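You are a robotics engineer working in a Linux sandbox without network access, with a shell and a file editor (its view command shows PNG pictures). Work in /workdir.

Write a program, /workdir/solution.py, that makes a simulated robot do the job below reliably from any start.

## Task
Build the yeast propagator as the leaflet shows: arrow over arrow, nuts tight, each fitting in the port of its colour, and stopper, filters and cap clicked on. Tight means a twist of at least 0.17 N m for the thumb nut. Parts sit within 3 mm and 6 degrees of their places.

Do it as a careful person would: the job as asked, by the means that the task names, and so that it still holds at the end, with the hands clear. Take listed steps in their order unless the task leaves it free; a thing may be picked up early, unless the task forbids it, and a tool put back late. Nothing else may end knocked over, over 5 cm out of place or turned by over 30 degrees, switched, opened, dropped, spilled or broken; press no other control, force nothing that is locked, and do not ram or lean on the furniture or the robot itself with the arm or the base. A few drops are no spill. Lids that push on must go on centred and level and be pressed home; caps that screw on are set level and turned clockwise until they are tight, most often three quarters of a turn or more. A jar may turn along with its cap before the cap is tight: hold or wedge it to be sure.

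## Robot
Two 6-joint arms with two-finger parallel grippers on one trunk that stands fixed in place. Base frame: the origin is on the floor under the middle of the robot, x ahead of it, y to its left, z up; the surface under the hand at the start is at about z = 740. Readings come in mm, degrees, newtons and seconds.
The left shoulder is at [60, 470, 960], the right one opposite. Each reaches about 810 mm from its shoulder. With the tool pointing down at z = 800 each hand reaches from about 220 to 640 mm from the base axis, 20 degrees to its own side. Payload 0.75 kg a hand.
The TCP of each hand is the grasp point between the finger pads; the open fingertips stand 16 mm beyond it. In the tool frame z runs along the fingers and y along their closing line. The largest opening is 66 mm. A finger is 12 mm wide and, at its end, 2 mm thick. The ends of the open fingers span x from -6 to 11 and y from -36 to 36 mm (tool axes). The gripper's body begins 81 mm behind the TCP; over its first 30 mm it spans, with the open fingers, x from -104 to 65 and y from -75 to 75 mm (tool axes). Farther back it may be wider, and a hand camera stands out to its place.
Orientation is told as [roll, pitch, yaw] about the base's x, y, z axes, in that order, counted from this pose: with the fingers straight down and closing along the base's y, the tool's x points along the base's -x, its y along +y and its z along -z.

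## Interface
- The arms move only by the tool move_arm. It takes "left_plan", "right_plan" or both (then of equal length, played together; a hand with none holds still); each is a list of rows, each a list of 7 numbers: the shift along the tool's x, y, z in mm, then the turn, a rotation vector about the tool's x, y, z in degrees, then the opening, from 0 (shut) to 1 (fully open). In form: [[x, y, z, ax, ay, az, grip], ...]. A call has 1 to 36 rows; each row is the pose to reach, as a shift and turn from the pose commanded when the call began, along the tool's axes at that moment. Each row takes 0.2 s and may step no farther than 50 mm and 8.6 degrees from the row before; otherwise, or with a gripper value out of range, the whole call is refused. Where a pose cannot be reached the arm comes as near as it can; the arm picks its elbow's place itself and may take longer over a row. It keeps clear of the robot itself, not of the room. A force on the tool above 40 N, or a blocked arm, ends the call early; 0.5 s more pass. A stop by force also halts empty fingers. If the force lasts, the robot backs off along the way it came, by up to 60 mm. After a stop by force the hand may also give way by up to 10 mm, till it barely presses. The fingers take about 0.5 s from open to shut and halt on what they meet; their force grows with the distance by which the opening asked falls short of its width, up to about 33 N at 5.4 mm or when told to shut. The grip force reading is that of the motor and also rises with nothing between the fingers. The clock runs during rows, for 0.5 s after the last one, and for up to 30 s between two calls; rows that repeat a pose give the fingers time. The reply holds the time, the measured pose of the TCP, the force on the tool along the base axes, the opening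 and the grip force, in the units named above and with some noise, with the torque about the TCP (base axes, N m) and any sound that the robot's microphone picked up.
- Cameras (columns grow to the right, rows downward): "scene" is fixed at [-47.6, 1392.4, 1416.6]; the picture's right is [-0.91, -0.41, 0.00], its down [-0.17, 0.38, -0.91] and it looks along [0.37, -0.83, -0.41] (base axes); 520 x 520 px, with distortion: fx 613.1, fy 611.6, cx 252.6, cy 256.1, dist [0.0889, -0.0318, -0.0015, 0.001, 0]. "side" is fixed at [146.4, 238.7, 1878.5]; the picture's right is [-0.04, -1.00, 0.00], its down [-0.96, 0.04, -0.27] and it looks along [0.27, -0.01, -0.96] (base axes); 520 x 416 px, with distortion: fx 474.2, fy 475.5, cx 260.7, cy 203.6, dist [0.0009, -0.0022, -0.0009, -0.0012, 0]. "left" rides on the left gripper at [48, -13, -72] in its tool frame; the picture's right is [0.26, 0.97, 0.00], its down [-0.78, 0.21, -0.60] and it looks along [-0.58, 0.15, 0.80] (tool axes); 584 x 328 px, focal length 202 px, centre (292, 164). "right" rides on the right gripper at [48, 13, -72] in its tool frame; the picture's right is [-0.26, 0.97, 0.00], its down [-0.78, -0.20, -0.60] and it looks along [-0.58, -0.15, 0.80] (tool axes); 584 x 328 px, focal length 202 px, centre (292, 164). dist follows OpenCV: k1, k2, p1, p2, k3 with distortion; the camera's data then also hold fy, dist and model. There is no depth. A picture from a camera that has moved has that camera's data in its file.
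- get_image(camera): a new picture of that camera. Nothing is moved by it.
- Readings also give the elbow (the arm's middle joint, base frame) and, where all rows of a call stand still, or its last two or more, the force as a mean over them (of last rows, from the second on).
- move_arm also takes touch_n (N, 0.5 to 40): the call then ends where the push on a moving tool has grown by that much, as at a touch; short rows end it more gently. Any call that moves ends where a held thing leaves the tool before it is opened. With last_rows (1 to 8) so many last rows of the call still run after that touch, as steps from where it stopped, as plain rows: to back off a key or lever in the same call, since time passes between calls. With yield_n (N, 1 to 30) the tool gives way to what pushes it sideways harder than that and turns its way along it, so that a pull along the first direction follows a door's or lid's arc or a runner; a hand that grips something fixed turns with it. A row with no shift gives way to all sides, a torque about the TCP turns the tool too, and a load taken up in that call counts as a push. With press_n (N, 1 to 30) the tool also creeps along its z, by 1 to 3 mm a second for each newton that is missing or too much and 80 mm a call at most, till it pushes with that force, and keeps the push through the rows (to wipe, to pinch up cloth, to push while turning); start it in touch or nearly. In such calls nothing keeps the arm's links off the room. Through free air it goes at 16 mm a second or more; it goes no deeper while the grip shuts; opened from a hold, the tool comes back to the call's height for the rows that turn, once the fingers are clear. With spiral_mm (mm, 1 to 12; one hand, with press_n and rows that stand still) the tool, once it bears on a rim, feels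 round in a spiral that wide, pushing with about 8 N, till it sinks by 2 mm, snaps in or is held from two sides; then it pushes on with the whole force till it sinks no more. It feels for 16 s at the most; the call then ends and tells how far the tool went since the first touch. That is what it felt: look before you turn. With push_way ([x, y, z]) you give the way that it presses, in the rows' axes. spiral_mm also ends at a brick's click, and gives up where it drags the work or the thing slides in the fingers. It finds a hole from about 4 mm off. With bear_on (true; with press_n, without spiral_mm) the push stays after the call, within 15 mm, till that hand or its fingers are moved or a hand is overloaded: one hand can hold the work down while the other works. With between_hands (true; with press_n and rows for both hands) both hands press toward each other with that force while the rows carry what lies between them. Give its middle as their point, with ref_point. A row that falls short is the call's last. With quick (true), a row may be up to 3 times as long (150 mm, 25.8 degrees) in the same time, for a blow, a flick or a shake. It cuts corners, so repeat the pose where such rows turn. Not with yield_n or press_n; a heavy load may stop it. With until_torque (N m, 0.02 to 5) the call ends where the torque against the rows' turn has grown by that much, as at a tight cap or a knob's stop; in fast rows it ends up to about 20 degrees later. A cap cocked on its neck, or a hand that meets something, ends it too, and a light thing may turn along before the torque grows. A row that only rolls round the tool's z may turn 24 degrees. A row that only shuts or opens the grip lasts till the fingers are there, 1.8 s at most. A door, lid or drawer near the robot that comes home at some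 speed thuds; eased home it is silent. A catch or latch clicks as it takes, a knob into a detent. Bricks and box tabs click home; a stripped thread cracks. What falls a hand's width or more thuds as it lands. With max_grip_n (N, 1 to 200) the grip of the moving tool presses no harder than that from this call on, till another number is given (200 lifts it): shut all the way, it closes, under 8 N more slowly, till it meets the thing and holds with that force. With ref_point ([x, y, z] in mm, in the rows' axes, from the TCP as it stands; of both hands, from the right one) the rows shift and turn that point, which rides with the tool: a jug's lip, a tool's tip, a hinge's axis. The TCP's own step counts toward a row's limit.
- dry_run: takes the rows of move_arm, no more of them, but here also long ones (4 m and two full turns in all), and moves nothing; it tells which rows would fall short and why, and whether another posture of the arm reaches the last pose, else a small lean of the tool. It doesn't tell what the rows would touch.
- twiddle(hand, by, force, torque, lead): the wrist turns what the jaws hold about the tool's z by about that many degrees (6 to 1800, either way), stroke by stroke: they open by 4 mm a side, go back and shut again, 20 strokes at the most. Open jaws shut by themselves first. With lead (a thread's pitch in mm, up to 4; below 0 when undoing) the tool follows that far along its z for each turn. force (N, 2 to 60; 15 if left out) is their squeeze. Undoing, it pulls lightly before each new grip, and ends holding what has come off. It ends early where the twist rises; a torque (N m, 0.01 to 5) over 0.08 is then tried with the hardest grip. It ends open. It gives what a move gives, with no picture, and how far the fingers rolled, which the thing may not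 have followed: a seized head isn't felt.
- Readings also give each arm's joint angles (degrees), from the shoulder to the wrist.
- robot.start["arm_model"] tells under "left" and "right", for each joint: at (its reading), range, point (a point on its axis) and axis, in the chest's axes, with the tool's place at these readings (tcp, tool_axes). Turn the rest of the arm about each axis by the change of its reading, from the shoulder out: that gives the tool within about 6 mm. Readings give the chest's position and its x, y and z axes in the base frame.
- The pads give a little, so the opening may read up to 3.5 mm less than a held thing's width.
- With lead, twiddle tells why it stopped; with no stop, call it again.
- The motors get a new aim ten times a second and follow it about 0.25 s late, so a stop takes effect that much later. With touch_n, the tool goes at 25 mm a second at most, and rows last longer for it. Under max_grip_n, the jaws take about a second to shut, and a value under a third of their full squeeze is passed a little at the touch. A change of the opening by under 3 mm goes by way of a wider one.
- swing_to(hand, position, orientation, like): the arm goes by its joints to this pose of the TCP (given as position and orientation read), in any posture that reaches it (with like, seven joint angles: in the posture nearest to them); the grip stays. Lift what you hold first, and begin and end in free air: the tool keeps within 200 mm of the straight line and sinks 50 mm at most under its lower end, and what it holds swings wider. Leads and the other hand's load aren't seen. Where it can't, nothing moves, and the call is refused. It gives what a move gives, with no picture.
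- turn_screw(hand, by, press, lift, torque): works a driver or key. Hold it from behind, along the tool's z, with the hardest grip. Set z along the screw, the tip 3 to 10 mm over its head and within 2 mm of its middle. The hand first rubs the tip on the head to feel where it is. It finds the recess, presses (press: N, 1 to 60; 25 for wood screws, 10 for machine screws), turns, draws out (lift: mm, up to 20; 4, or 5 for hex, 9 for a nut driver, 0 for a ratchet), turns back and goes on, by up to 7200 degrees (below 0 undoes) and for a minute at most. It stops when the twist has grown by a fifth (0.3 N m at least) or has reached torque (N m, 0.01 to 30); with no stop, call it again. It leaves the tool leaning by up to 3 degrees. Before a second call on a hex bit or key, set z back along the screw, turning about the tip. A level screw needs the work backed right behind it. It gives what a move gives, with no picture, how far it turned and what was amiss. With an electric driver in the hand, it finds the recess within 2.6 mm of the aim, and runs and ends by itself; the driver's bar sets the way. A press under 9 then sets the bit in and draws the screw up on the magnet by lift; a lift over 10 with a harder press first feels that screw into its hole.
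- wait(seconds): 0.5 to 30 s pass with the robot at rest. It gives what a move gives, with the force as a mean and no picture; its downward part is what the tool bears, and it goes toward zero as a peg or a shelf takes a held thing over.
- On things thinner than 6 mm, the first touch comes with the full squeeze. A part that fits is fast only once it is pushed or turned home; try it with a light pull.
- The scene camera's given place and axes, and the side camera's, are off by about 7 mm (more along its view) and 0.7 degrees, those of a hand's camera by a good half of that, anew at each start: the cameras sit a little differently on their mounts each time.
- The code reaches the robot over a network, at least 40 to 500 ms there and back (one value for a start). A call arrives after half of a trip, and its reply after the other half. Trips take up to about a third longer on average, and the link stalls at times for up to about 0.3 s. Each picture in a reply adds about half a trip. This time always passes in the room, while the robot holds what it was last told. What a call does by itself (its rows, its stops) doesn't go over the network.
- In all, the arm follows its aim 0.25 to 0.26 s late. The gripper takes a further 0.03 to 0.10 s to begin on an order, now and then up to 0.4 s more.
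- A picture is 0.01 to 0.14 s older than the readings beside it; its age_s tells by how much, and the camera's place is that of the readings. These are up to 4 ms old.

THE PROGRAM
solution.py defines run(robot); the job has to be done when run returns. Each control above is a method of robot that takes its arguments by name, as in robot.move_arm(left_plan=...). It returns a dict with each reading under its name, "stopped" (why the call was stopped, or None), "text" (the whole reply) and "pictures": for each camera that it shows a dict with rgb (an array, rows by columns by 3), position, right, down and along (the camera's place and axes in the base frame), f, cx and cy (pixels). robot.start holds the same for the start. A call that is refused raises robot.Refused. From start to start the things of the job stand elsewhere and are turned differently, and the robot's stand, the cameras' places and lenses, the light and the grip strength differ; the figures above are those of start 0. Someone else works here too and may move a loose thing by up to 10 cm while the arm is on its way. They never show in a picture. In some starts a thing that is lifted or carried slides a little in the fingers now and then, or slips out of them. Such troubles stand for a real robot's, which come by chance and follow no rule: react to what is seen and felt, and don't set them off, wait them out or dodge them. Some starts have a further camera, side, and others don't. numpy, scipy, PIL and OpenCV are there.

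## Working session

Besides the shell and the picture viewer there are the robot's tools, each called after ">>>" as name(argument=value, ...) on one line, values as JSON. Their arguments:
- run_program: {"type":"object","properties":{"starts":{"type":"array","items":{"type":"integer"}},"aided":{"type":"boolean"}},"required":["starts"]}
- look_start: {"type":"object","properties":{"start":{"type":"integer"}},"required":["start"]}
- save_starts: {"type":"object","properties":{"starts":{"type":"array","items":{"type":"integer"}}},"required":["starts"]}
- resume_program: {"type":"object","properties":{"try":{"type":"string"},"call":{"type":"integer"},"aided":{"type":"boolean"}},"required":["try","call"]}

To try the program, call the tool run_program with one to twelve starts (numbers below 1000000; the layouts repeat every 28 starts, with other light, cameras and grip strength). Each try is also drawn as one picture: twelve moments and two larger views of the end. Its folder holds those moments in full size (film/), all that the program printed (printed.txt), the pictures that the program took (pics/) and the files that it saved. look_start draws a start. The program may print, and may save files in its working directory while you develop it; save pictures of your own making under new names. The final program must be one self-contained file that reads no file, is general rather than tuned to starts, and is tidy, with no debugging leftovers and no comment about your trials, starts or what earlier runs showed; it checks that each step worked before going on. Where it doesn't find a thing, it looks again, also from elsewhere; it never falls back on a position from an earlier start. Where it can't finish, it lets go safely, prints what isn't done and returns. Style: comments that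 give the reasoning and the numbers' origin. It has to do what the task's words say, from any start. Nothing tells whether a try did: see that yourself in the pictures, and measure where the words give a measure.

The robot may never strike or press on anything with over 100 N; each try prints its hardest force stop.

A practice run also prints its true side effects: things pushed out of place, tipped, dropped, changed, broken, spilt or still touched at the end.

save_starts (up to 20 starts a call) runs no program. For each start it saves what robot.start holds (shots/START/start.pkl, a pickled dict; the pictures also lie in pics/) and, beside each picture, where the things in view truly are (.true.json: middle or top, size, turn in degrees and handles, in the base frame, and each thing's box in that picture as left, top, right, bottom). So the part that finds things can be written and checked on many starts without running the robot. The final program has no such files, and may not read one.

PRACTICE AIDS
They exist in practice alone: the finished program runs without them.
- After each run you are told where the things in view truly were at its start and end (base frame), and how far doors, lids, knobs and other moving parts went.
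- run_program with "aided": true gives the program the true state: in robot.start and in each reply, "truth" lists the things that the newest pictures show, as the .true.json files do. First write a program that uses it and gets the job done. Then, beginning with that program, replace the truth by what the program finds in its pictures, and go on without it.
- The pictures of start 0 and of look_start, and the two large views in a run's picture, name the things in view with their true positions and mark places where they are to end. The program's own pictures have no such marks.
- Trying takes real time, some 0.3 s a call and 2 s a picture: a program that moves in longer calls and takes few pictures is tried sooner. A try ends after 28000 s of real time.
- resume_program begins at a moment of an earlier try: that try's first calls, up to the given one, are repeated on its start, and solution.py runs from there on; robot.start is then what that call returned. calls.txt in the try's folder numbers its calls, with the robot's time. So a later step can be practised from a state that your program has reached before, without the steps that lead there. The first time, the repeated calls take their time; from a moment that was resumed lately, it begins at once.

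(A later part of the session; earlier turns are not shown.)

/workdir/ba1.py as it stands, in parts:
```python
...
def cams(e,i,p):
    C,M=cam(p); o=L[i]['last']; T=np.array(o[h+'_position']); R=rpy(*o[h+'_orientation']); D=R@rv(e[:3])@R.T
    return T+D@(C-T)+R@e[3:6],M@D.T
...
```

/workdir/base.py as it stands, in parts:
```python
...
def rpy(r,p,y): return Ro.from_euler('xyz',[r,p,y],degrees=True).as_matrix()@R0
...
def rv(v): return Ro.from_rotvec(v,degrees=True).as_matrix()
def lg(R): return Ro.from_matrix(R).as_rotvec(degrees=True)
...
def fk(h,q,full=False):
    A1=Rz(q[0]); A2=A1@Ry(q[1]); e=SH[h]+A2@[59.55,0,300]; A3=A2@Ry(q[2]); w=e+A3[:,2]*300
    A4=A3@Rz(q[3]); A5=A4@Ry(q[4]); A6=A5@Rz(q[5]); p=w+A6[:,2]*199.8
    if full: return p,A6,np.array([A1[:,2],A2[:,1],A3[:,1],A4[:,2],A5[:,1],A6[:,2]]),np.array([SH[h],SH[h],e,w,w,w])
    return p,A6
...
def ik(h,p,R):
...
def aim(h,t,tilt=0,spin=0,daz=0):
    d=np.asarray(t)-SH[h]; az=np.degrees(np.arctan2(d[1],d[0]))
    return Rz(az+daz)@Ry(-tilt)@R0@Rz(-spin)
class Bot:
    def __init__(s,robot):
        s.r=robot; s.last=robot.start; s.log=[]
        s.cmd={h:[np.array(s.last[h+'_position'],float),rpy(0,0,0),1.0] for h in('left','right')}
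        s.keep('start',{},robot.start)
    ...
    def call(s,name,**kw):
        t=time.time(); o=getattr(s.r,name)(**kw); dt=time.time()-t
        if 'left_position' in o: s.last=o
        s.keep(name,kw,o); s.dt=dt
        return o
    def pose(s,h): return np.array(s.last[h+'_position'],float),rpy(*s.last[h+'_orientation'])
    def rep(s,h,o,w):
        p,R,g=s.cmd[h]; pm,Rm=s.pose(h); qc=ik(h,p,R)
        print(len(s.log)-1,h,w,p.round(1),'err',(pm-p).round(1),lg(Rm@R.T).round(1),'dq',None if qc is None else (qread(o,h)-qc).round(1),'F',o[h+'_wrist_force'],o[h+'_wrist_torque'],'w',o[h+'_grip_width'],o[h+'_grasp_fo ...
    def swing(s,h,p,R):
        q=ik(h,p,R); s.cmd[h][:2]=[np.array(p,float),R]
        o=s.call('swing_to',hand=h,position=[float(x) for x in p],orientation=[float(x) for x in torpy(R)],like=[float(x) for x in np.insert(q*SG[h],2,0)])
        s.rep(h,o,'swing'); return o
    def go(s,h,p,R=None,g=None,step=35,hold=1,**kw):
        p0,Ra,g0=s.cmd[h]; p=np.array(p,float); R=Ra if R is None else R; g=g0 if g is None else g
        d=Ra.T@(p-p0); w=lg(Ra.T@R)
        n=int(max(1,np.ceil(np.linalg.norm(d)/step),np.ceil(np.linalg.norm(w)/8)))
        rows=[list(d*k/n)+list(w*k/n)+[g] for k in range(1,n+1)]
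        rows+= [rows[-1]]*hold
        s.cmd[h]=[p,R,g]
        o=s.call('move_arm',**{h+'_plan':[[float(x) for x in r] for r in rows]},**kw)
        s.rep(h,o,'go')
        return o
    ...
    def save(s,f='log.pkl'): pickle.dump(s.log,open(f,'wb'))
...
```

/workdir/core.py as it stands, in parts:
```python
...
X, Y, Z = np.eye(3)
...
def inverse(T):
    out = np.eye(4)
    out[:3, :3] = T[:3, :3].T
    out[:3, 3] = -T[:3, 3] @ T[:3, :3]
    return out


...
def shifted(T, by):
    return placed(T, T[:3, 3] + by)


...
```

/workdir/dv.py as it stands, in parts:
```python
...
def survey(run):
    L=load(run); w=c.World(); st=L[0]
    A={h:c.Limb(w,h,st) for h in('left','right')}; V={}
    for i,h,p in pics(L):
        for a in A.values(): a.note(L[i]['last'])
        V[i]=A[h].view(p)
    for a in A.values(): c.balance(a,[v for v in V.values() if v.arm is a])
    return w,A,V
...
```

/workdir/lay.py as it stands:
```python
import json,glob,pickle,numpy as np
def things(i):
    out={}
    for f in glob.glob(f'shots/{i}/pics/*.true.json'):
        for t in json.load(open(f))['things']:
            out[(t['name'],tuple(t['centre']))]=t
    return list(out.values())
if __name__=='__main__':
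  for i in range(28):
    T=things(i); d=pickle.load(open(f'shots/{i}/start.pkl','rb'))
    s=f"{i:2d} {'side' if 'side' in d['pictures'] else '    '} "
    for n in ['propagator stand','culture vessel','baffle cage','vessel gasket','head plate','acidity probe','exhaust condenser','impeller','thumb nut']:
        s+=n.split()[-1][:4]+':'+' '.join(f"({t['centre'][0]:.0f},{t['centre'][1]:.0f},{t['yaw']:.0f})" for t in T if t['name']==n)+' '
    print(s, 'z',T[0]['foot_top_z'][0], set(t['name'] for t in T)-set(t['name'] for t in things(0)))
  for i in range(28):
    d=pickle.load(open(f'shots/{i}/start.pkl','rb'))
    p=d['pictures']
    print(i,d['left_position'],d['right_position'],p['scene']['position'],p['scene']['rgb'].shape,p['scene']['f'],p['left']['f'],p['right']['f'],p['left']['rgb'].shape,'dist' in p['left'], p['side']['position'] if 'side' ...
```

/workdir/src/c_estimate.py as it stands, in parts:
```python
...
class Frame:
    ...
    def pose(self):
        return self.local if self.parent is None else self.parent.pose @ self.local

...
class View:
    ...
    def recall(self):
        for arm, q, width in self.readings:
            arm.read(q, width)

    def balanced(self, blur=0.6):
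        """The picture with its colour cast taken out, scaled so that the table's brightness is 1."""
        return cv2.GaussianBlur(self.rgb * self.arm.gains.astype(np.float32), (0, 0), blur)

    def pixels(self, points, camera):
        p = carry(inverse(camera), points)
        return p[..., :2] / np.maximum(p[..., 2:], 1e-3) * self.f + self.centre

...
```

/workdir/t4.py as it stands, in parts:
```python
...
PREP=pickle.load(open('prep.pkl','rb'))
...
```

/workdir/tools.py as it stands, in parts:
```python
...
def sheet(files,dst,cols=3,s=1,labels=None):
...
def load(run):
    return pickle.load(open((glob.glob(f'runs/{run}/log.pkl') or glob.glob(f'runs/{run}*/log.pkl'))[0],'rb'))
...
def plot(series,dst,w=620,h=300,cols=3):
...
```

View /workdir/v/a.png

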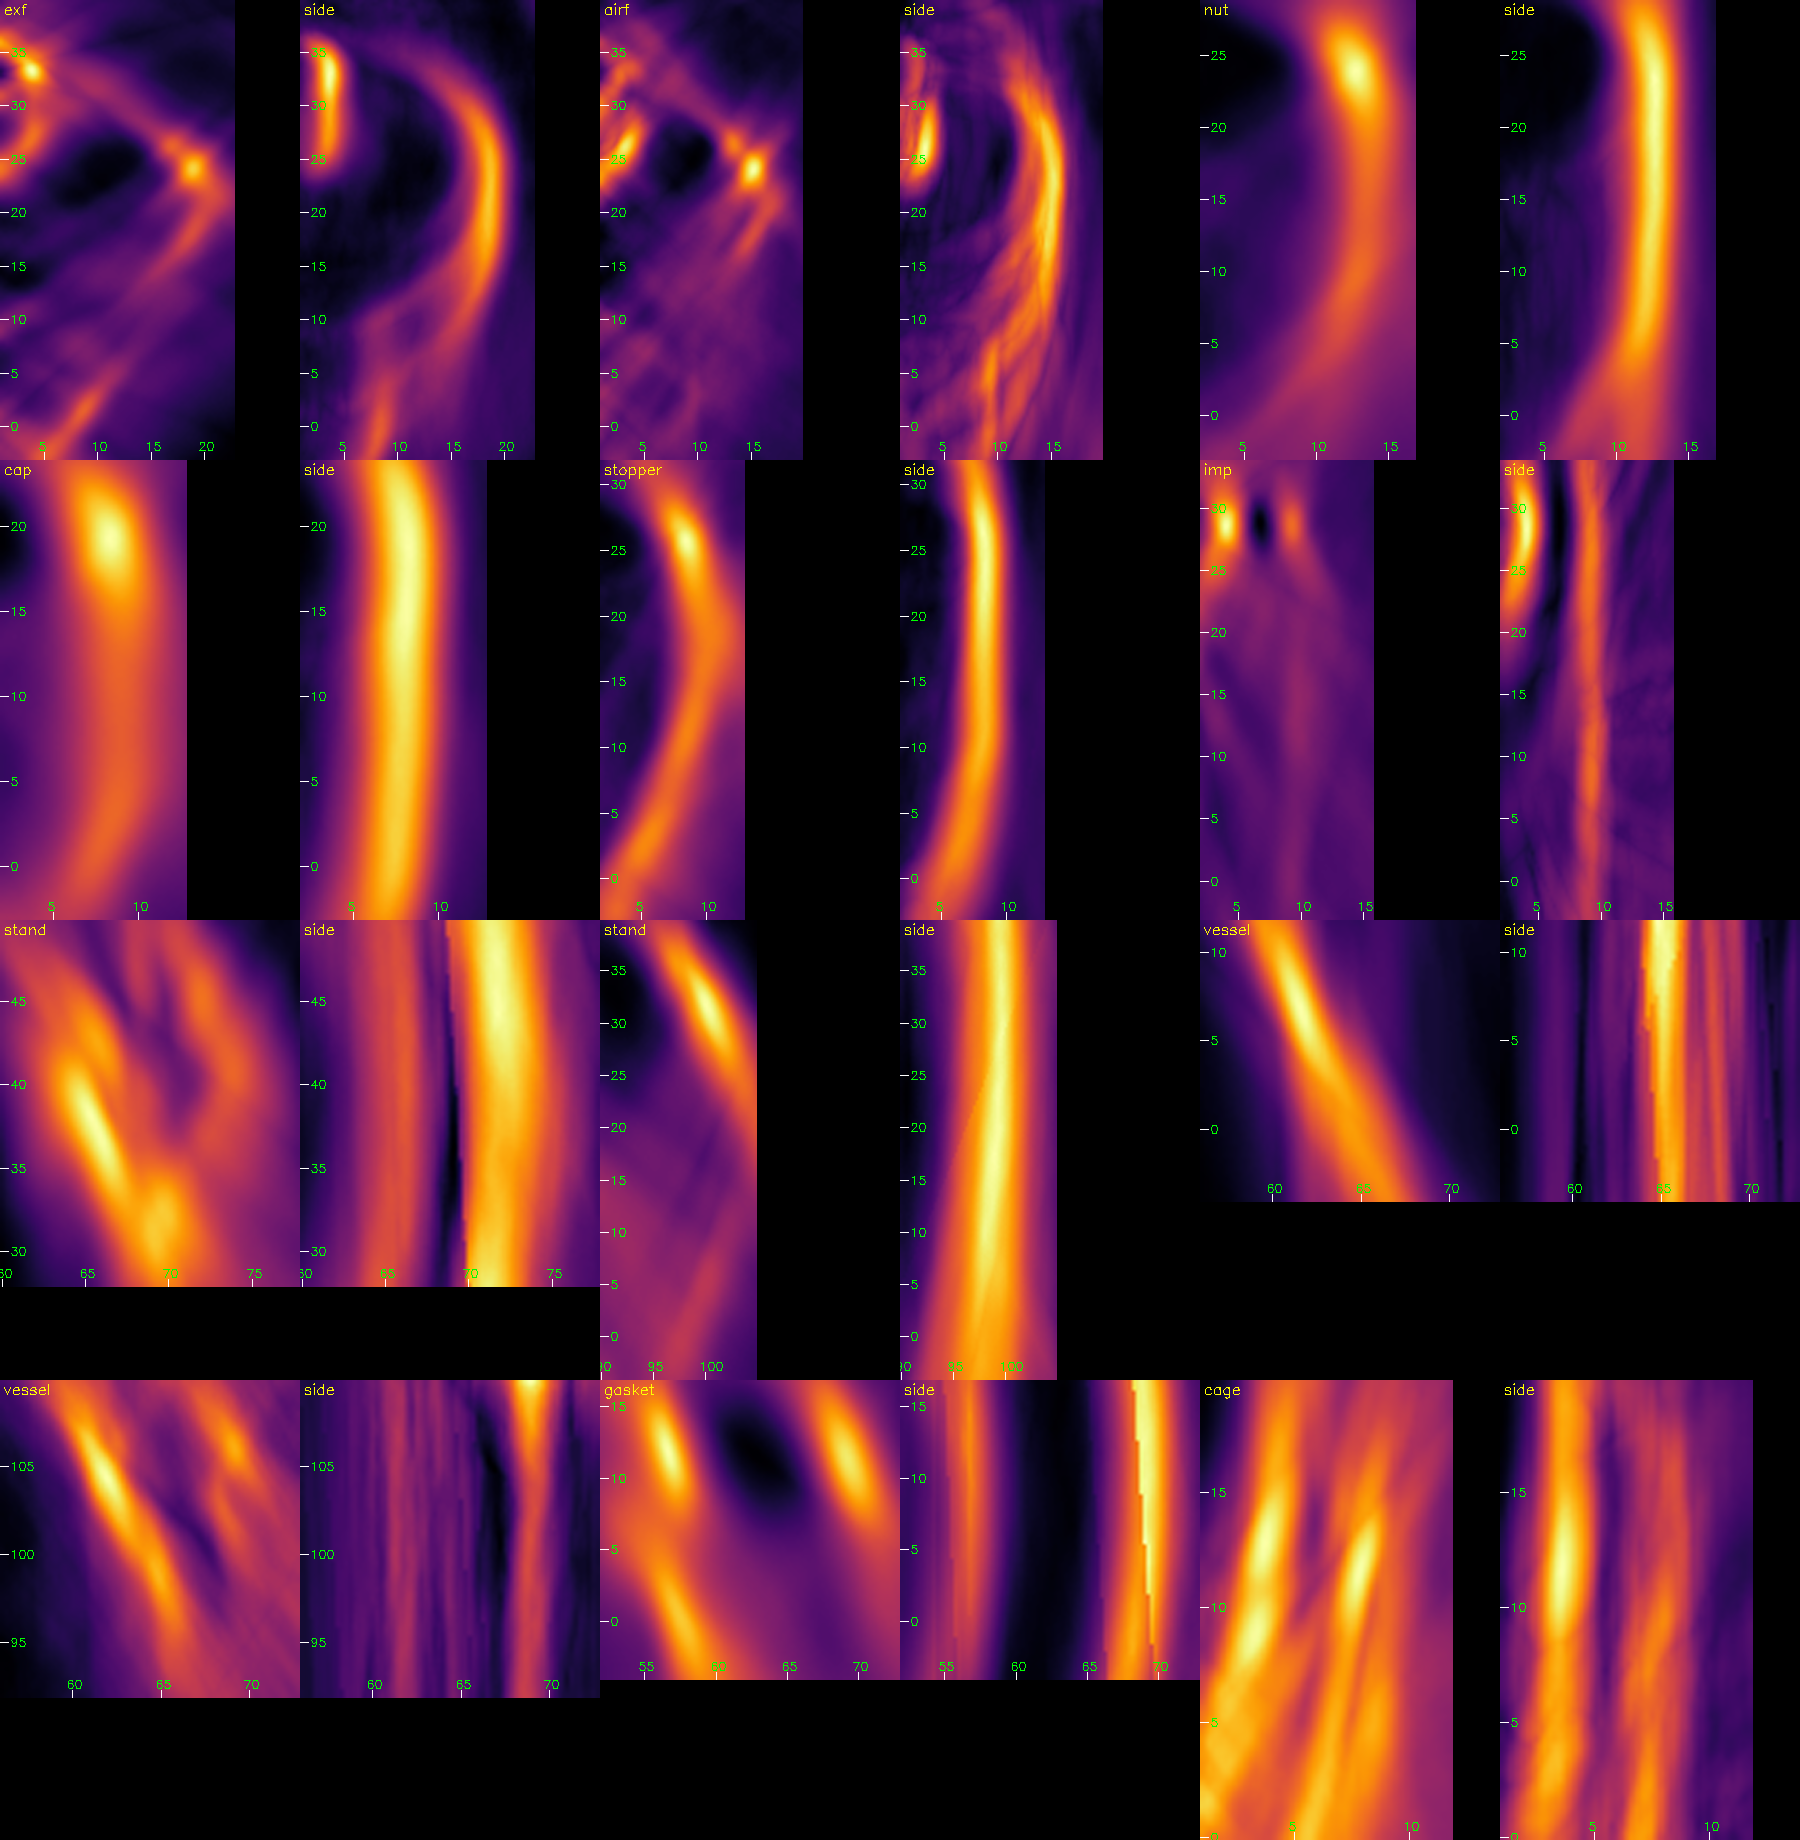

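```bash
cd /workdir && cat > t7.py <<'EOF'
from t4 import *
from scipy.optimize import least_squares
data=[];cams=[]
def lines(p):
    # tip corners and slopes per mm back
    x1,yo,ax,ay,x0,cx,cy,zt=p
    A=np.array([[x1,yo,16],[x1+ax*30,yo+ay*30,-14]]); C=np.array([[x0,0,16],[x0-cx*30,cy*30,-14]]); D=np.array([[x0,0,zt],[x1,0,zt]])
    return A,C,D
p0=np.array([9.5,2,.2,.3,-.5,.268,.06,16])
for s in (0,1,2,3,7,8,10,12,22,23,24,26):
    w,A,V=survey(f'008_start{s}'); fr=PREP[f'008_start{s}'][1]
    for k,a in enumerate(A.values()):
        cam=fr[4*k+3]; ci=len(cams); cams.append((s,a.side,cam,a.mount))
        for v in V.values():
            if v.arm is not a: continue
            v.recall(); im=v.balanced(.5).mean(-1); g=np.log(im+.05)
            for sg in (1,-1):
                for li,L in enumerate(lines(p0)):
                    if li>0 and (sg*a.width/2-cam[1,3])*sg<3: continue
                    P=(L[0]+np.linspace(.15,.85,8)[:,None]*(L[1]-L[0]))*(1,sg,1)+(0,sg*a.width/2,0)
                    u=v.pixels(P,cam); d=u[-1]-u[0]; n=d[::-1]*(1,-1)/np.linalg.norm(d)
                    mid=v.pixels(np.array([5,sg*(a.width/2+3),0.]),cam); n*=np.sign((u[3]-mid)@n)
                    o=np.arange(-14,14,.25); pr=cv2.remap(im,(u[:,None]+o[:,None]*n).astype(np.float32),None,cv2.INTER_CUBIC)
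                    for ui,q in zip(u,pr):
                        dq=np.gradient(q); j=dq.argmax()
                        if 12<j<len(o)-13 and q[j-12]<.35 and q[j+12]>.7 and abs(q[j+12]-q[min(j+24,len(o)-1)])<.15:
                            ww=dq[j-8:j+9].clip(0)**2; e=(ww*o[j-8:j+9]).sum()/ww.sum(); data.append((ci,sg,li,a.width,*((ui+e*n-v.centre)/v.f)))
D=np.array(data); print(len(D)); ci,sg,li=[D[:,k].astype(int) for k in range(3)]
def res(x):
    p=np.append(x[:7],16); L=np.array(lines(p))[li]*np.stack([sg*0+1,sg,sg*0+1],-1)[:,None]; L[:,:,1]+=(sg*(D[:,3]+x[7])/2)[:,None]
    m=x[8:].reshape(-1,6); Ts=np.array([c.inverse(c.shifted(cm[3],k[:3])@c.pose(turn=k[3:])) for cm,k in zip(cams,m)])[ci]
    Q=np.einsum('nij,nkj->nki',Ts[:,:3,:3],L)+Ts[:,None,:3,3]; n=np.cross(Q[:,0],Q[:,1]); r=(n[:,0]*D[:,4]+n[:,1]*D[:,5]+n[:,2])/np.hypot(n[:,0],n[:,1])*202
    est=np.array([cm[2][:3,3]-cm[3][:3,3] for cm in cams])
    return np.concatenate([r/.5,((m[:,:3]-est)/[1,1,5]).ravel(),(m[:,3:]/.3).ravel()])
x=np.concatenate([p0[:7],[0],np.array([[*(cm[2][:3,3]-cm[3][:3,3]),0,0,0] for cm in cams]).ravel()])
for f in (6,1.5): x=least_squares(res,x,loss='cauchy',f_scale=f,max_nfev=15).x
np.set_printoptions(precision=3); print(x[:8]); np.set_printoptions(precision=2); r=res(x)[:len(D)]*.5
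for l in range(3):
    for wd in (65,33,10): 
        for far in (0,1):
            m=(li==l)&(abs(D[:,3]-wd)<8)&((sg*np.array([np.sign(cm[3][1,3]) for cm in cams])[ci]<0)==far)
            if m.any(): print(l,wd,far,m.sum(),'%.2f %.2f'%(np.median(r[m]),1.5*np.median(abs(r[m]-np.median(r[m])))))
for cm,m in zip(cams,x[8:].reshape(-1,6)): print(cm[0],cm[1],m,'spots',cm[2][:3,3]-cm[3][:3,3])
EOF
time python t7.py
```

```text
7461
[ 8.377  1.947  0.203  0.437 -1.31   0.352  0.096 -0.048]
0 65 0 820 0.01 0.14
0 65 1 884 -0.00 0.10
0 33 0 227 0.01 0.13
0 33 1 288 -0.04 0.13
0 10 0 231 -0.02 0.14
0 10 1 269 0.08 0.21
1 65 0 924 0.00 0.19
1 65 1 949 0.01 0.14
1 33 0 40 0.31 0.14
1 33 1 312 -0.04 0.19
1 10 1 258 -0.01 0.24
2 65 0 790 0.02 0.19
2 65 1 925 -0.01 0.16
2 33 0 44 -0.16 0.24
2 33 1 273 0.02 0.16
2 10 1 227 -0.01 0.19
0 left [ 1.78  1.61 -2.67  0.43 -0.13  0.38] spots [ 2.14  0.92 -1.72]
0 right [-3.29  0.81  4.88  0.06 -0.53  0.06] spots [-2.56 -0.99  1.4 ]
1 left [ 1.55  2.07 -0.17 -0.28  0.15 -0.35] spots [-0.15  0.86 -0.34]
1 right [-2.75 -5.12  8.98  0.18  0.01  0.46] spots [-0.42 -1.7   1.06]
2 left [-1.25 -2.15  3.78  0.35 -0.01  0.02] spots [-1.2  -1.62  3.48]
2 right [-0.2  -2.36  1.41 -0.2  -0.38  0.08] spots [-0.45 -2.08 -0.  ]
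3 left [-2.5   0.91 -2.05 -0.08  0.3   0.27] spots [-2.13  2.3  -0.44]
3 right [ 2.06 -0.55 -3.28  0.    0.12 -0.6 ] spots [ 1.41 -0.4  -2.87]
7 left [-0.86  0.59  6.25 -0.12  0.08  0.26] spots [-3.32  0.04  1.96]
7 right [-1.93 -1.13 -2.9   0.12 -0.15  0.24] spots [-1.44 -0.22  1.67]
8 left [ 1.25  2.81 -2.21  0.09 -0.43 -0.71] spots [ 0.41  0.39 -0.3 ]
8 right [-3.7  -4.04  3.48  0.01 -0.01 -0.13] spots [-2.58 -2.86  0.38]
10 left [-1.84 -1.04  5.82 -0.05  0.14  0.3 ] spots [-2.93  0.55  2.3 ]
10 right [-2.52 -0.66  3.94 -0.55 -0.1  -0.29] spots [-3.19 -1.25  2.21]
12 left [ 1.54 -3.09 -1.39 -0.09  0.05  0.07] spots [-0.08 -2.28 -0.21]
12 right [-0.7  -0.95  2.95 -0.05 -0.12  0.07] spots [-0.58 -0.94  1.16]
22 left [  1.78  -1.09 -10.5    0.15   0.37  -0.06] spots [ 2.04 -0.29 -5.24]
22 right [ 2.66  0.1  -1.95 -0.13 -0.2   0.  ] spots [ 1.79 -0.77 -0.48]
23 left [-1.77  1.57  7.58 -0.07  0.62 -0.28] spots [-2.56  1.47  4.4 ]
23 right [-0.4   1.34  0.07  0.19  0.02  0.15] spots [ 1.03  1.51 -0.2 ]
24 left [-2.14  2.52  1.53 -0.03 -0.02 -0.12] spots [-2.17  0.76  0.2 ]
24 right [-1.77  1.45 -1.04 -0.17 -0.51  0.09] spots [-1.26 -0.12  0.62]
26 left [-5.53  5.17  5.42  0.01  0.22 -0.42] spots [-4.52  2.51  2.74]
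26 right [-0.76 -3.37 -3.9   0.01  0.16 -0.28] spots [ 0.25 -1.76 -0.85]
real	0m14.687s
user	0m18.642s
sys	0m0.370s
```

```bash
cd /workdir && cat > t8.py <<'EOF'
from dv import *
import base
rows=[]
for run in ['005','006','007']+[f'008_start{s}' for s in (0,1,2,3,7,8,10,12,22,23,24,26)]:
    L=load(run); prev={}
    for i,d in enumerate(L):
        if d['name'] not in('move_arm','swing_to'): continue
        for h in('left','right'):
            p,R,g=d['cmd'][h]; qc=base.ik(h,p,R)
            if qc is None: continue
            qm=base.ik(h,np.array(d[h+'_position']),base.rpy(*d[h+'_orientation']))
            if qm is None: continue
            if h in prev and d['name']=='move_arm' and h+'_plan' in d['kw'] and not d['stopped'] and not(run=='007' and i>62):
                # last direction
                pl=np.array(d['kw'][h+'_plan']); u=np.unique(pl[:,:6],axis=0); n=len(u)
                p0,R0=prev[h][2]; r=pl[n-2] if n>1 else np.zeros(7)
                q1=base.ik(h,p0+R0@r[:3],R0@base.rv(r[3:6]))
                if q1 is not None: rows.append((int(run[:3]),int(run[9:] or 0),h=='left',*qc,*(qm-qc),*(qc-q1),*(qm-prev[h][1]),*d[h+'_wrist_force']))
            prev[h]=(qc,qm,(p,R))
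D=np.array(rows,float); q=D[:,3:9]; e=D[:,9:15]; dl=D[:,15:21]; dm=D[:,21:27]
print(len(D))
# gravity levers
Q=np.radians(q); up=300*np.sin(Q[:,1])+59.55*np.cos(Q[:,1]); fo=300*np.sin(Q[:,1]+Q[:,2])
tz=np.array([base.fk('left',x)[1][:,2] for x in q]); rad=tz[:,0]*np.cos(Q[:,0])+tz[:,1]*np.sin(Q[:,0])
ims=[]
for j in range(6):
    g={1:up/300*1+fo/300*.62+rad*.2,2:fo/300*.62+rad*.2,4:rad}.get(j,q[:,j])
    ok=(abs(dl[:,j])>.3)&(dl[:,j]*dm[:,j]>0)&(abs(dm[:,j])>1.5)&(abs(e[:,j])<3.5)&(abs(q[:,4])>12)
    im=np.full((400,620,3),255,np.uint8); lo,hi=(-1,1) if j not in(1,2) else (-.5,2.6)
    for y in np.arange(-1,2.6,.5): yy=int(390-(y-lo)/(hi-lo)*380); cv2.line(im,(0,yy),(620,yy),(200,200,200)); cv2.putText(im,str(y),(0,yy),0,.4,(0,0,0))
    for k in np.nonzero(ok)[0]:
        cv2.circle(im,(int(30+(g[k]-g[ok].min())/np.ptp(g[ok])*570),int(390-(e[k,j]-lo)/(hi-lo)*380)),3,(0,0,220) if dl[k,j]>0 else (220,0,0),-1 if D[k,1]==0 else 1)
    cv2.putText(im,f'q{j+1} {g[ok].min():.2f}..{g[ok].max():.2f}',(200,14),0,.5,(0,0,0)); ims.append(im)
    for sg in(1,-1):
        m=ok&(dl[:,j]*sg>0); X=np.stack([g*0+1,up/300,fo/300,rad,abs(dl[:,j])],1)[m]; y=e[m,j]; wt=np.ones(len(y))
        for _ in range(10): x=np.linalg.solve((X.T*wt)@X+1e-3*np.eye(5),X.T@(wt*y)); wt=1/(1+((y-X@x)/.15)**2)
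        print(j+1,sg,m.sum(),x,'%.2f'%(1.5*np.median(abs(y-X@x))))
sheet(ims,'v/a.png',3,1,['']*6)
EOF
python t8.py
```

```text
369
1 1 80 [-0.01  0.43 -0.36  0.02  0.05] 0.13
1 -1 120 [-0.19 -0.27  0.36 -0.04  0.01] 0.11
2 1 134 [ 0.08  0.33  0.02 -0.09 -0.01] 0.18
2 -1 65 [ 0.46  1.14  0.76  0.15 -0.03] 0.15
3 1 71 [-0.34  0.01  0.39  0.01 -0.  ] 0.17
3 -1 130 [-0.1   0.01  1.07  0.16  0.01] 0.26
4 1 25 [-0.22  1.68 -0.05  0.14 -0.26] 0.11
4 -1 37 [ 3.77  3.01 -4.46 -3.23  0.15] 0.17
5 1 81 [ 0.38 -0.09 -0.5   0.08 -0.01] 0.23
5 -1 108 [ 0.19  0.18 -0.07  0.13  0.02] 0.22
6 1 108 [ 0.52 -0.07 -0.51  0.13 -0.02] 0.20
6 -1 122 [ 2.2   0.1  -2.27 -0.1   0.03] 0.24
```

View /workdir/v/a.png

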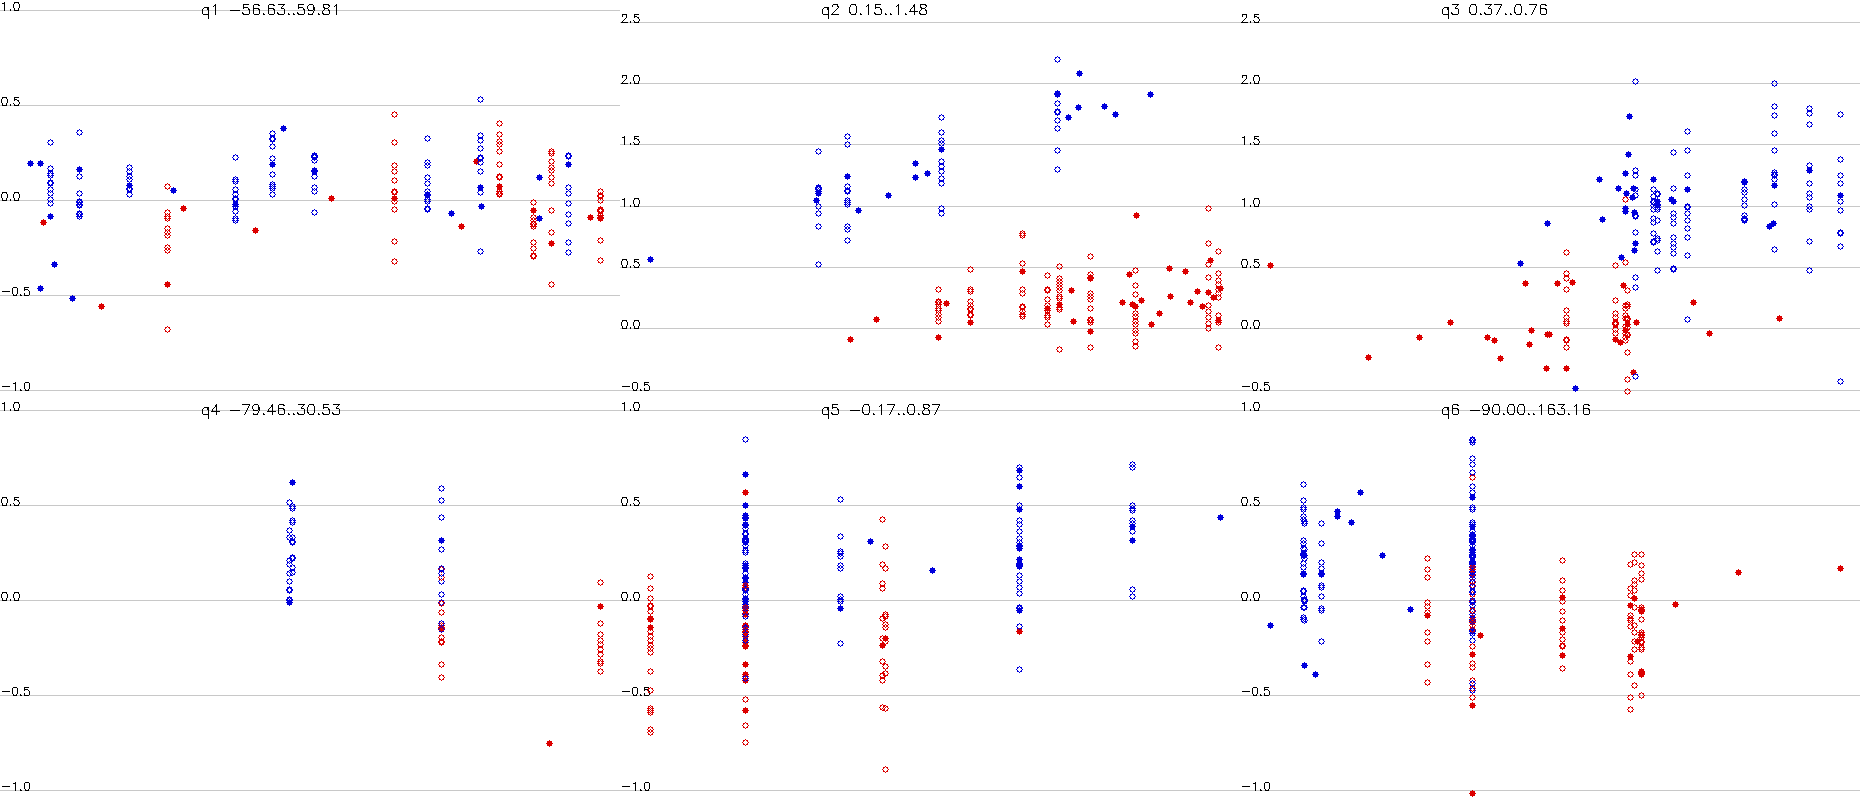

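```bash
cd /workdir && cat >> t8.py <<'EOF'
m=(D[:,0]==8)&(D[:,2]==1); E=e[m].reshape(12,-1,6); R=E-E.mean(0); F=D[m,27:30].reshape(12,-1,3)
print(E.mean(0).T); print(F.mean(0).T)
for j in (0,1,2,4):
    print('joint',j+1); print(R[:5,:,j])
print((F-F.mean(0))[:5,:,2])
L=load('006')
for i,d in enumerate(L[:60]):
    if d['name'] in('move_arm','swing_to','wait'):
        p,Rm,g=d['cmd']['left']; qc=base.ik('left',p,Rm); qm=base.ik('left',np.array(d['left_position']),base.rpy(*d['left_orientation']))
        print(i,d['name'][:4],p,qm-qc,d['left_wrist_force'],d['left_wrist_torque'])
EOF
python t8.py | tail -n +14
```

```text
[[-0.01  0.06  0.15  0.19 -0.19  0.02  0.09  0.03  0.08 -0.2 ]
 [ 0.58  0.04  0.12  0.21  0.2   0.2   0.09  0.11  1.75  1.03]
 [-0.03  1.    0.95  0.89  1.03  0.96  1.    1.37  0.1   0.73]
 [-0.01  0.08 -0.18 -0.04 -0.06  0.34 -0.21  0.19 -0.07  0.05]
 [ 0.22  0.15  0.14 -0.12  0.2  -0.14 -0.27 -0.41 -0.25 -0.12]
 [-0.08  0.03  0.28 -0.1   0.18 -0.19  0.09 -0.15 -0.1   0.12]]
[[ 1.55 -3.6  -4.63 -4.7  -5.15 -6.08 -3.57 -4.83  4.29  0.48]
 [-1.35 -1.53  0.05  0.53 -0.35  1.53  3.12  5.34 -5.37 -0.53]
 [ 2.1  -1.39 -0.73 -1.59 -0.43 -1.12 -1.02 -1.48 -0.5  -2.72]]
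joint 1
[[ 0.01 -0.05  0.   -0.   -0.04 -0.04 -0.01  0.13 -0.16 -0.25]
 [-0.04  0.25 -0.    0.09 -0.09  0.01 -0.06 -0.04  0.01  0.01]
 [-0.05 -0.06  0.06  0.13 -0.13 -0.05  0.09 -0.06 -0.02  0.05]
 [-0.   -0.02  0.07  0.03  0.08  0.04  0.06  0.   -0.07 -0.48]
 [-0.01 -0.38  0.06 -0.12 -0.04 -0.01 -0.03  0.33  0.05  0.13]]
joint 2
[[-0.07  0.07 -0.19 -0.16 -0.03 -0.22 -0.05  0.07  0.16  0.07]
 [-0.07 -0.14 -0.01  0.01 -0.09  0.06  0.    0.37  0.17 -0.2 ]
 [ 0.06  0.32 -0.19 -0.05 -0.1  -0.04  0.03 -0.15  0.02 -0.04]
 [ 0.01 -0.26 -0.06 -0.1   0.11 -0.36  0.04  0.01  0.01  0.42]
 [-0.05  0.31  0.02 -0.11 -0.17  0.39 -0.27 -0.05  0.44  0.11]]
joint 3
[[ 0.06 -0.01  0.26  0.15  0.16  0.18  0.13 -0.2  -0.11  0.07]
 [ 0.1   0.25 -0.09 -0.17 -0.14 -0.14  0.04 -0.73 -0.18  0.31]
 [-0.02 -0.52  0.08  0.08  0.08  0.04 -0.07  0.22  0.09 -0.03]
 [ 0.11  0.5   0.12  0.2  -0.02  0.65 -0.18  0.08 -0.09 -0.54]
 [ 0.34 -1.    0.02  0.22  0.08 -0.88  0.21 -0.12 -0.82 -0.01]]
joint 5
[[-0.04 -0.05 -0.18 -0.01 -0.26 -0.09 -0.01  0.06  0.19  0.02]
 [ 0.08 -0.09  0.11  0.16  0.1   0.04  0.06  0.59  0.32 -0.26]
 [ 0.1   0.2   0.02 -0.15 -0.11 -0.25 -0.15 -0.24 -0.16  0.13]
 [-0.13 -0.33 -0.15 -0.19 -0.01 -0.42  0.14 -0.17  0.11  0.18]
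 [-0.31  0.7   0.04  0.04  0.16  0.57  0.05  0.2   0.33  0.06]]
[[ 0.4  -0.71 -0.57 -0.11  0.13 -0.77 -0.38  0.58  0.3  -0.48]
 [-0.4   0.29  0.43 -0.11  0.83 -0.18  0.62  0.08 -0.9  -0.08]
 [-0.3   0.69 -0.37  0.39 -0.68 -0.27  0.52 -0.32 -0.7   0.32]
 [ 0.3   0.19  0.13 -0.41 -0.68  0.53 -0.28 -0.52  0.8  -0.68]
 [ 0.5  -0.01  0.03  1.39  0.62 -0.38  0.52  0.78  0.6  -0.98]]
1 swin [440. 300. 980.] [-0.02  0.28 -0.2  -0.17  0.62 -0.13] [0.2, -0.4, 3.4] [0.1, 0.1, 0.0]
2 swin [440. 300. 980.] [-0.08  0.3   0.13 -0.04  0.36 -0.26] [-0.6, 1.2, 1.4] [-0.01, 0.14, 0.0]
3 move [440. 300. 980.] [-0.07  0.3   0.16 -0.04  0.34 -0.24] [-0.9, -0.1, 1.8] [0.01, 0.17, -0.01]
4 move [439.1  301.85 977.19] [-0.14  0.14  0.07  0.04  0.09 -0.37] [-0.2, -0.6, 2.1] [0.0, 0.11, -0.02]
5 move [438.17 303.71 974.41] [-0.01  0.01  0.39 -0.27 -0.21  0.3 ] [0.8, -0.6, 2.1] [0.11, 0.12, 0.0]
6 move [437.23 305.58 971.65] [-0.11  0.29  0.11 -0.16 -0.01  0.14] [-0.9, 0.3, 0.3] [-0.12, -0.13, 0.03]
7 move [436.26 307.45 968.91] [-0.12  0.32  0.21 -0.16  0.06  0.02] [-1.3, 0.6, 0.0] [-0.06, -0.15, 0.03]
8 move [435.27 309.32 966.2 ] [-0.15  0.19  0.12 -0.16 -0.02 -0.1 ] [0.7, -0.3, 2.0] [0.01, 0.14, 0.03]
9 move [434.26 311.21 963.51] [-0.06  0.25 -0.   -0.18 -0.07 -0.1 ] [-1.0, 0.4, 1.0] [-0.09, -0.14, 0.03]
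10 move [433.22 313.09 960.85] [-0.1   0.24 -0.03 -0.17 -0.14 -0.25] [0.2, -0.8, 1.1] [-0.1, -0.1, -0.03]
11 move [432.17 314.99 958.21] [-0.16  0.25 -0.01 -0.24 -0.28  0.03] [0.2, 0.8, 1.9] [-0.07, -0.04, 0.04]
12 move [431.09 316.89 955.59] [-0.03  0.06  0.13 -0.24 -0.16  0.07] [0.7, -1.2, 2.4] [-0.09, -0.03, 0.04]
13 move [430.   318.79 953.  ] [-0.17  0.13  0.11 -0.08 -0.21 -0.24] [0.7, -0.3, 2.2] [-0.01, -0.02, 0.05]
14 move [428.88 320.7  950.44] [-0.25  0.15  0.04 -0.06 -0.17 -0.32] [-0.2, -1.0, 2.0] [-0.07, -0.05, 0.04]
15 move [427.75 322.61 947.9 ] [-0.21  0.21 -0.01 -0.05 -0.21 -0.28] [0.5, -0.5, 1.6] [-0.03, -0.11, -0.01]
16 move [427.75 322.61 947.9 ] [-0.13  0.21  0.1  -0.06 -0.22 -0.2 ] [0.7, 0.1, 2.3] [-0.05, -0.12, -0.02]
17 move [428.88 320.7  950.44] [-0.03  0.4   0.34  0.15  0.04  0.  ] [0.3, 0.7, 0.8] [0.01, 0.02, 0.01]
18 move [430.   318.79 953.  ] [0.1  0.62 0.51 0.13 0.26 0.25] [-2.2, 0.9, -0.3] [-0.01, -0.01, -0.02]
19 move [431.09 316.89 955.59] [0.14 0.85 0.66 0.25 0.4  0.23] [-2.9, 1.6, -1.5] [0.05, 0.01, -0.04]
20 move [432.17 314.99 958.21] [0.23 1.04 0.74 0.   0.24 0.41] [0.2, -0.7, -0.9] [0.04, 0.15, -0.01]
21 move [433.22 313.09 960.85] [0.22 1.25 0.86 0.11 0.23 0.45] [-0.5, 0.7, -1.4] [0.07, 0.06, -0.06]
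22 move [434.26 311.21 963.51] [ 0.39  1.39  0.86 -0.19  0.22  0.36] [0.1, 0.3, -2.9] [0.1, 0.12, 0.01]
23 move [435.27 309.32 966.2 ] [ 0.19  1.46  0.91 -0.04 -0.1   0.08] [1.9, -1.7, -2.0] [0.1, 0.13, -0.03]
24 move [436.26 307.45 968.91] [ 0.05  1.58  0.77  0.24  0.13 -0.19] [0.5, -0.1, -2.4] [0.01, 0.01, 0.0]
25 move [437.23 305.58 971.65] [ 0.1   1.35  0.85  0.25 -0.   -0.15] [1.6, -0.8, -2.0] [0.11, 0.12, -0.01]
26 move [438.17 303.71 974.41] [ 0.16  1.54  0.54  0.26  0.22 -0.09] [0.7, 0.4, -2.9] [-0.02, -0.06, -0.01]
27 move [439.1  301.85 977.19] [ 0.14  1.68  0.66  0.07  0.36 -0.  ] [0.5, -0.4, -3.3] [0.12, 0.16, -0.01]
28 move [440. 300. 980.] [0.19 1.68 0.75 0.3  0.27 0.02] [1.2, -0.2, -2.3] [0.06, 0.13, -0.05]
29 move [440.88 298.15 982.83] [ 0.28  1.71  0.65 -0.03  0.34  0.29] [2.9, -0.5, -2.4] [0.05, 0.09, 0.02]
30 move [441.74 296.32 985.69] [ 0.17  1.59  0.83  0.26 -0.02  0.16] [2.8, -0.6, -2.1] [0.09, 0.08, 0.04]
31 move [442.57 294.49 988.57] [ 0.32  1.62  0.87 -0.08  0.1   0.49] [-0.5, -0.6, -3.1] [0.01, -0.03, -0.04]
32 move [443.38 292.66 991.47] [0.17 1.55 0.91 0.23 0.04 0.3 ] [2.5, -1.0, -2.1] [0.08, 0.13, 0.01]
33 move [444.17 290.85 994.39] [ 0.21  1.71  0.69  0.17  0.27 -0.  ] [1.3, -0.2, -2.0] [0.04, 0.0, -0.04]
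34 move [444.93 289.04 997.34] [ 0.08  1.45  0.88  0.26  0.14 -0.05] [1.2, -0.9, -2.0] [0.07, 0.04, -0.02]
35 move [ 445.67  287.24 1000.31] [0.18 1.6  0.81 0.1  0.35 0.06] [-0.1, -0.2, -2.6] [0.05, 0.06, 0.0]
36 move [ 446.39  285.45 1003.3 ] [ 0.11  1.56  0.88  0.42  0.21 -0.05] [0.7, -0.6, -3.6] [0.04, 0.09, 0.0]
37 move [ 447.08  283.67 1006.32] [ 0.25  1.66  0.75 -0.09  0.31  0.29] [0.8, -0.2, -2.3] [0.06, 0.02, -0.03]
38 move [ 447.74  281.9  1009.36] [0.18 1.6  0.89 0.12 0.12 0.25] [-0.2, 0.1, -3.1] [0.03, 0.04, -0.05]
39 move [ 448.39  280.14 1012.41] [ 0.21  1.6   0.81 -0.1  -0.02  0.35] [2.9, -1.0, -0.1] [0.07, 0.11, 0.0]
40 move [ 449.01  278.38 1015.49] [0.08 1.65 0.87 0.18 0.04 0.11] [0.6, 1.1, -3.4] [-0.02, -0.03, 0.02]
41 move [ 449.01  278.38 1015.49] [ 0.07  1.61  0.89  0.19 -0.03  0.1 ] [2.0, -1.1, -1.9] [0.07, 0.07, -0.02]
42 move [ 448.39  280.14 1012.41] [-0.04  1.31  0.7   0.09 -0.33 -0.06] [4.5, -1.9, 0.3] [-0.01, 0.14, 0.02]
43 move [ 447.74  281.9  1009.36] [-0.1   1.08  0.54 -0.17 -0.54 -0.09] [4.8, -2.4, 0.5] [0.05, 0.05, -0.01]
44 move [ 447.08  283.67 1006.32] [-0.23  0.94  0.3   0.12 -0.04 -0.43] [-0.3, -0.8, -1.0] [-0.07, -0.06, 0.02]
45 move [ 446.39  285.45 1003.3 ] [-0.04  0.69  0.22 -0.15 -0.29 -0.13] [2.2, -1.6, 1.2] [0.0, -0.02, -0.02]
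46 move [ 445.67  287.24 1000.31] [-0.13  0.46  0.28 -0.01 -0.5  -0.23] [2.3, -0.5, 2.1] [-0.04, -0.04, 0.01]
47 move [444.93 289.04 997.34] [-0.08  0.31  0.16 -0.01  0.09 -0.23] [-1.2, 0.4, 1.0] [-0.08, -0.13, 0.02]
48 move [444.17 290.85 994.39] [-0.15  0.18  0.33  0.05 -0.24 -0.35] [-0.4, 0.3, 1.7] [0.01, -0.05, 0.03]
49 move [443.38 292.66 991.47] [-0.17  0.12  0.42 -0.03 -0.36 -0.36] [-0.6, 0.1, 2.2] [-0.05, 0.03, -0.01]
50 move [442.57 294.49 988.57] [-0.21  0.28  0.22 -0.04 -0.21  0.07] [-0.3, 0.3, 0.5] [-0.13, -0.11, 0.03]
51 move [441.74 296.32 985.69] [-0.22  0.23  0.37  0.01 -0.2   0.01] [-1.3, 0.0, 1.8] [-0.13, -0.13, 0.03]
52 move [440.88 298.15 982.83] [ 0.04  0.14  0.31 -0.22 -0.45  0.26] [0.6, -0.7, 1.3] [-0.01, -0.16, 0.01]
53 move [440. 300. 980.] [-0.07  0.22  0.2  -0.13 -0.42  0.09] [0.8, -0.4, 1.6] [-0.05, -0.07, 0.0]
54 move [439.1  301.85 977.19] [-0.12  0.12  0.31 -0.16 -0.43  0.05] [-0.7, -0.9, 1.1] [-0.09, -0.05, 0.02]
55 move [438.17 303.71 974.41] [-0.24  0.09  0.31 -0.03 -0.4  -0.24] [0.4, -0.3, 1.8] [-0.05, 0.02, 0.01]
56 move [437.23 305.58 971.65] [-0.18  0.23  0.18 -0.09 -0.22 -0.16] [-0.5, 0.0, 0.6] [-0.13, -0.13, 0.03]
57 move [436.26 307.45 968.91] [-0.24  0.14  0.18  0.03 -0.12 -0.39] [-1.6, -0.8, 1.1] [-0.11, -0.15, 0.04]
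58 move [435.27 309.32 966.2 ] [-0.28  0.19  0.08  0.01 -0.19 -0.42] [1.0, 0.5, 1.1] [-0.09, -0.14, 0.0]
59 wait [435.27 309.32 966.2 ] [-0.26  0.2   0.2   0.01 -0.21 -0.4 ] [0.4, 0.6, 1.0] [-0.1, -0.1, -0.01]
```

```bash
cd /workdir && cat > t9.py <<'EOF'
from dv import *
import base
L=load('006')
for i,d in enumerate(L):
    if i>59 and d['name'] in('move_arm','swing_to','wait'):
        p,Rm,g=d['cmd']['left']; qc=base.ik('left',p,Rm); R=base.rpy(*d['left_orientation']); qm=base.ik('left',np.array(d['left_position']),R)
        print(i,d['name'][:4],p,np.array(d['left_position'])-p,base.lg(R@Rm.T),qm-qc,len(d['kw'].get('left_plan',[])),[k for k in d['kw'] if 'plan' not in k])
print(L[5]['text']); print(L[5]['kw'])
EOF
python t9.py | cut -c1-400
```

```text
60 wait [435.27 309.32 966.2 ] [-1.57 -1.42 -3.1 ] [0.04 0.29 0.12] [-0.28  0.19  0.34  0.01 -0.24 -0.41] 0 ['seconds']
61 wait [435.27 309.32 966.2 ] [-1.77 -1.22 -3.6 ] [0.08 0.38 0.22] [-0.27  0.23  0.37  0.03 -0.22 -0.52] 0 ['seconds']
62 move [ 330.  330. 1050.] [ -1.2   1.7 -10.5] [1.   1.5  0.09] [ 0.05  0.96  1.04  0.2  -0.21 -0.05] 5 []
t: 6.0
left_position: [436.7, 303.4, 972.2]
left_orientation: [0.3, -13.6, -24.7]
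left_wrist_force: [0.8, -0.6, 2.1]
left_wrist_torque: [0.11, 0.12, 0.0]
left_grip_width: 65.8
left_grasp_force: 0.0
left_joint angles: [23.9, 3.7, 0.0, 103.6, -0.2, 59.2, -0.7]
left_elbow: [131.5, 436.1, 1257.5]
right_position: [329.4, -250.1, 991.4]
right_orientation: [-1.2, 1.2, 0.0]
right_wrist_force: [3.8, 4.0, 0.4]
right_wrist_torque: [-0.11, 0.04, -0.03]
right_grip_width: 65.9
right_grasp_force: 0.2
right_joint angles: [39.3, 0.4, 0.0, 102.8, -0.1, 78.5, 39.2]
right_elbow: [108.4, -429.7, 1258.9]
left joints allow a turn about the tool's z of: [170.0, -170.0]
chest position: [-0.1, -0.1, 959.9]
chest axes: [[1.0, 0.0, 0.0], [0.0, 1.0, 0.0], [0.0, 0.0, 1.0]]
{'left_plan': [[2.2495454110391395, 1.3032104593999516, 2.3031506578097605, -0.1919386364211311, 0.6015094436090128, 0.20721036221827235, 1.0]]}
```

```bash
cd /workdir && cat base.py > solution.py && cat >> solution.py <<'EOF'
def run(robot):
    import io,contextlib
    with contextlib.redirect_stdout(io.StringIO()):
        b=Bot(robot); h='left'
        b.swing('right',[300,-300,1050],rpy(0,0,0))
        p=np.array([480,300,1000.]); R=aim(h,p,10)
        b.swing(h,p,R); q=ik(h,p,R)
        def jgo(dq,n=1,hold=0):
            nonlocal q
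            q=q+dq; p,R=fk(h,q); b.go(h,p,R,hold=hold)
        for k in range(12): b.call('wait',seconds=.5)
        for st in (.02,.05,.12):
            for k in range(24): jgo(np.ones(6)*st)
            for k in range(6): b.call('wait',seconds=.5)
        for k in range(8): b.call('wait',seconds=3)
        for k in range(10): jgo(np.ones(6)*-.5,hold=4)
        for k in range(6): b.call('wait',seconds=.5)
    b.save()
EOF
```

```text
(no output)
```

>>> run_program(starts=[0])

```text
start 0: the program ran to its end; ended at 161 s after 128 calls; force stops 0; side effects: none; picture: runs/009_start0/film.png
truly, at the start (base frame, mm): propagator stand middle [506.0, 259.0, 821.0], turned -90.0 degrees; culture vessel middle [353.0, 445.0, 792.0], turned -90.0 degrees; baffle cage middle [323.0, 101.0, 782.0], turned -88.0 degrees; impeller middle [338.0, -29.0, 754.0], turned -86.0 degrees; impeller middle [332.0, -107.0, 754.0], turned -102.0 degrees; vessel gasket middle [344.0, 644.0, 746.0], turned -73.0 degrees; head plate middle [559.0, 513.0, 754.0], turned -85.0 degrees; acidity probe middle [573.0, 93.0, 820.0], turned -77.0 degrees; oxygen probe middle [584.0, 48.0, 820.0], turned -77.0 degrees; temperature probe middle [594.0, 3.0, 820.0], turned -77.0 degrees; air pipe middle [604.0, -42.0, 815.0], turned -77.0 degrees; sample pipe middle [615.0, -87.0, 815.0], turned -77.0 degrees; exhaust condenser middle [625.0, -131.0, 867.0], turned -77.0 degrees; thumb nut middle [422.0, 12.0, 752.0], turned 7.0 degrees; thumb nut middle [422.0, -76.0, 752.0], turned -9.0 degrees; thumb nut middle [501.0, -220.0, 752.0], turned 8.0 degrees
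truly, at the end (base frame, mm): propagator stand middle [506.0, 259.0, 821.0], turned -90.0 degrees; culture vessel middle [353.0, 445.0, 792.0], turned -90.0 degrees; baffle cage middle [323.0, 101.0, 782.0], turned -88.0 degrees; impeller middle [338.0, -29.0, 754.0], turned -86.0 degrees; impeller middle [332.0, -107.0, 754.0], turned -102.0 degrees; vessel gasket middle [344.0, 644.0, 746.0], turned -73.0 degrees; head plate middle [559.0, 513.0, 754.0], turned -85.0 degrees; acidity probe middle [573.0, 93.0, 820.0], turned -77.0 degrees; oxygen probe middle [584.0, 48.0, 820.0], turned -77.0 degrees; temperature probe middle [594.0, 3.0, 820.0], turned -77.0 degrees; air pipe middle [604.0, -42.0, 815.0], turned -77.0 degrees; sample pipe middle [615.0, -87.0, 815.0], turned -77.0 degrees; exhaust condenser middle [625.0, -131.0, 867.0], turned -77.0 degrees; thumb nut middle [422.0, 12.0, 752.0], turned 7.0 degrees; thumb nut middle [422.0, -76.0, 752.0], turned -9.0 degrees; thumb nut middle [501.0, -220.0, 752.0], turned 8.0 degrees
```

```bash
cd /workdir && cat > t9.py <<'EOF'
from dv import *
import base
L=load('009')[2:]
qc=np.array([base.ik('left',*d['cmd']['left'][:2]) for d in L]); qm=np.array([base.ik('left',np.array(d['left_position']),base.rpy(*d['left_orientation'])) for d in L])
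x=np.arange(len(L))
plot([(f'q{j+1} e',x,[qm[:,j]-qc[:,j],np.array([.0 if d['name']=='wait' else .05 for d in L])]) for j in range(6)],'v/a.png',w=930,h=330,cols=2)
print([round(d['t'],1) for d in L[:20]])
EOF
python t9.py | cut -c1-400
```

```text
[3.0, 4.2, 5.5, 6.7, 7.9, 9.1, 10.4, 11.6, 12.8, 14.1, 15.3, 16.5, 17.7, 18.6, 19.6, 20.5, 21.4, 22.4, 23.3, 24.2]
```

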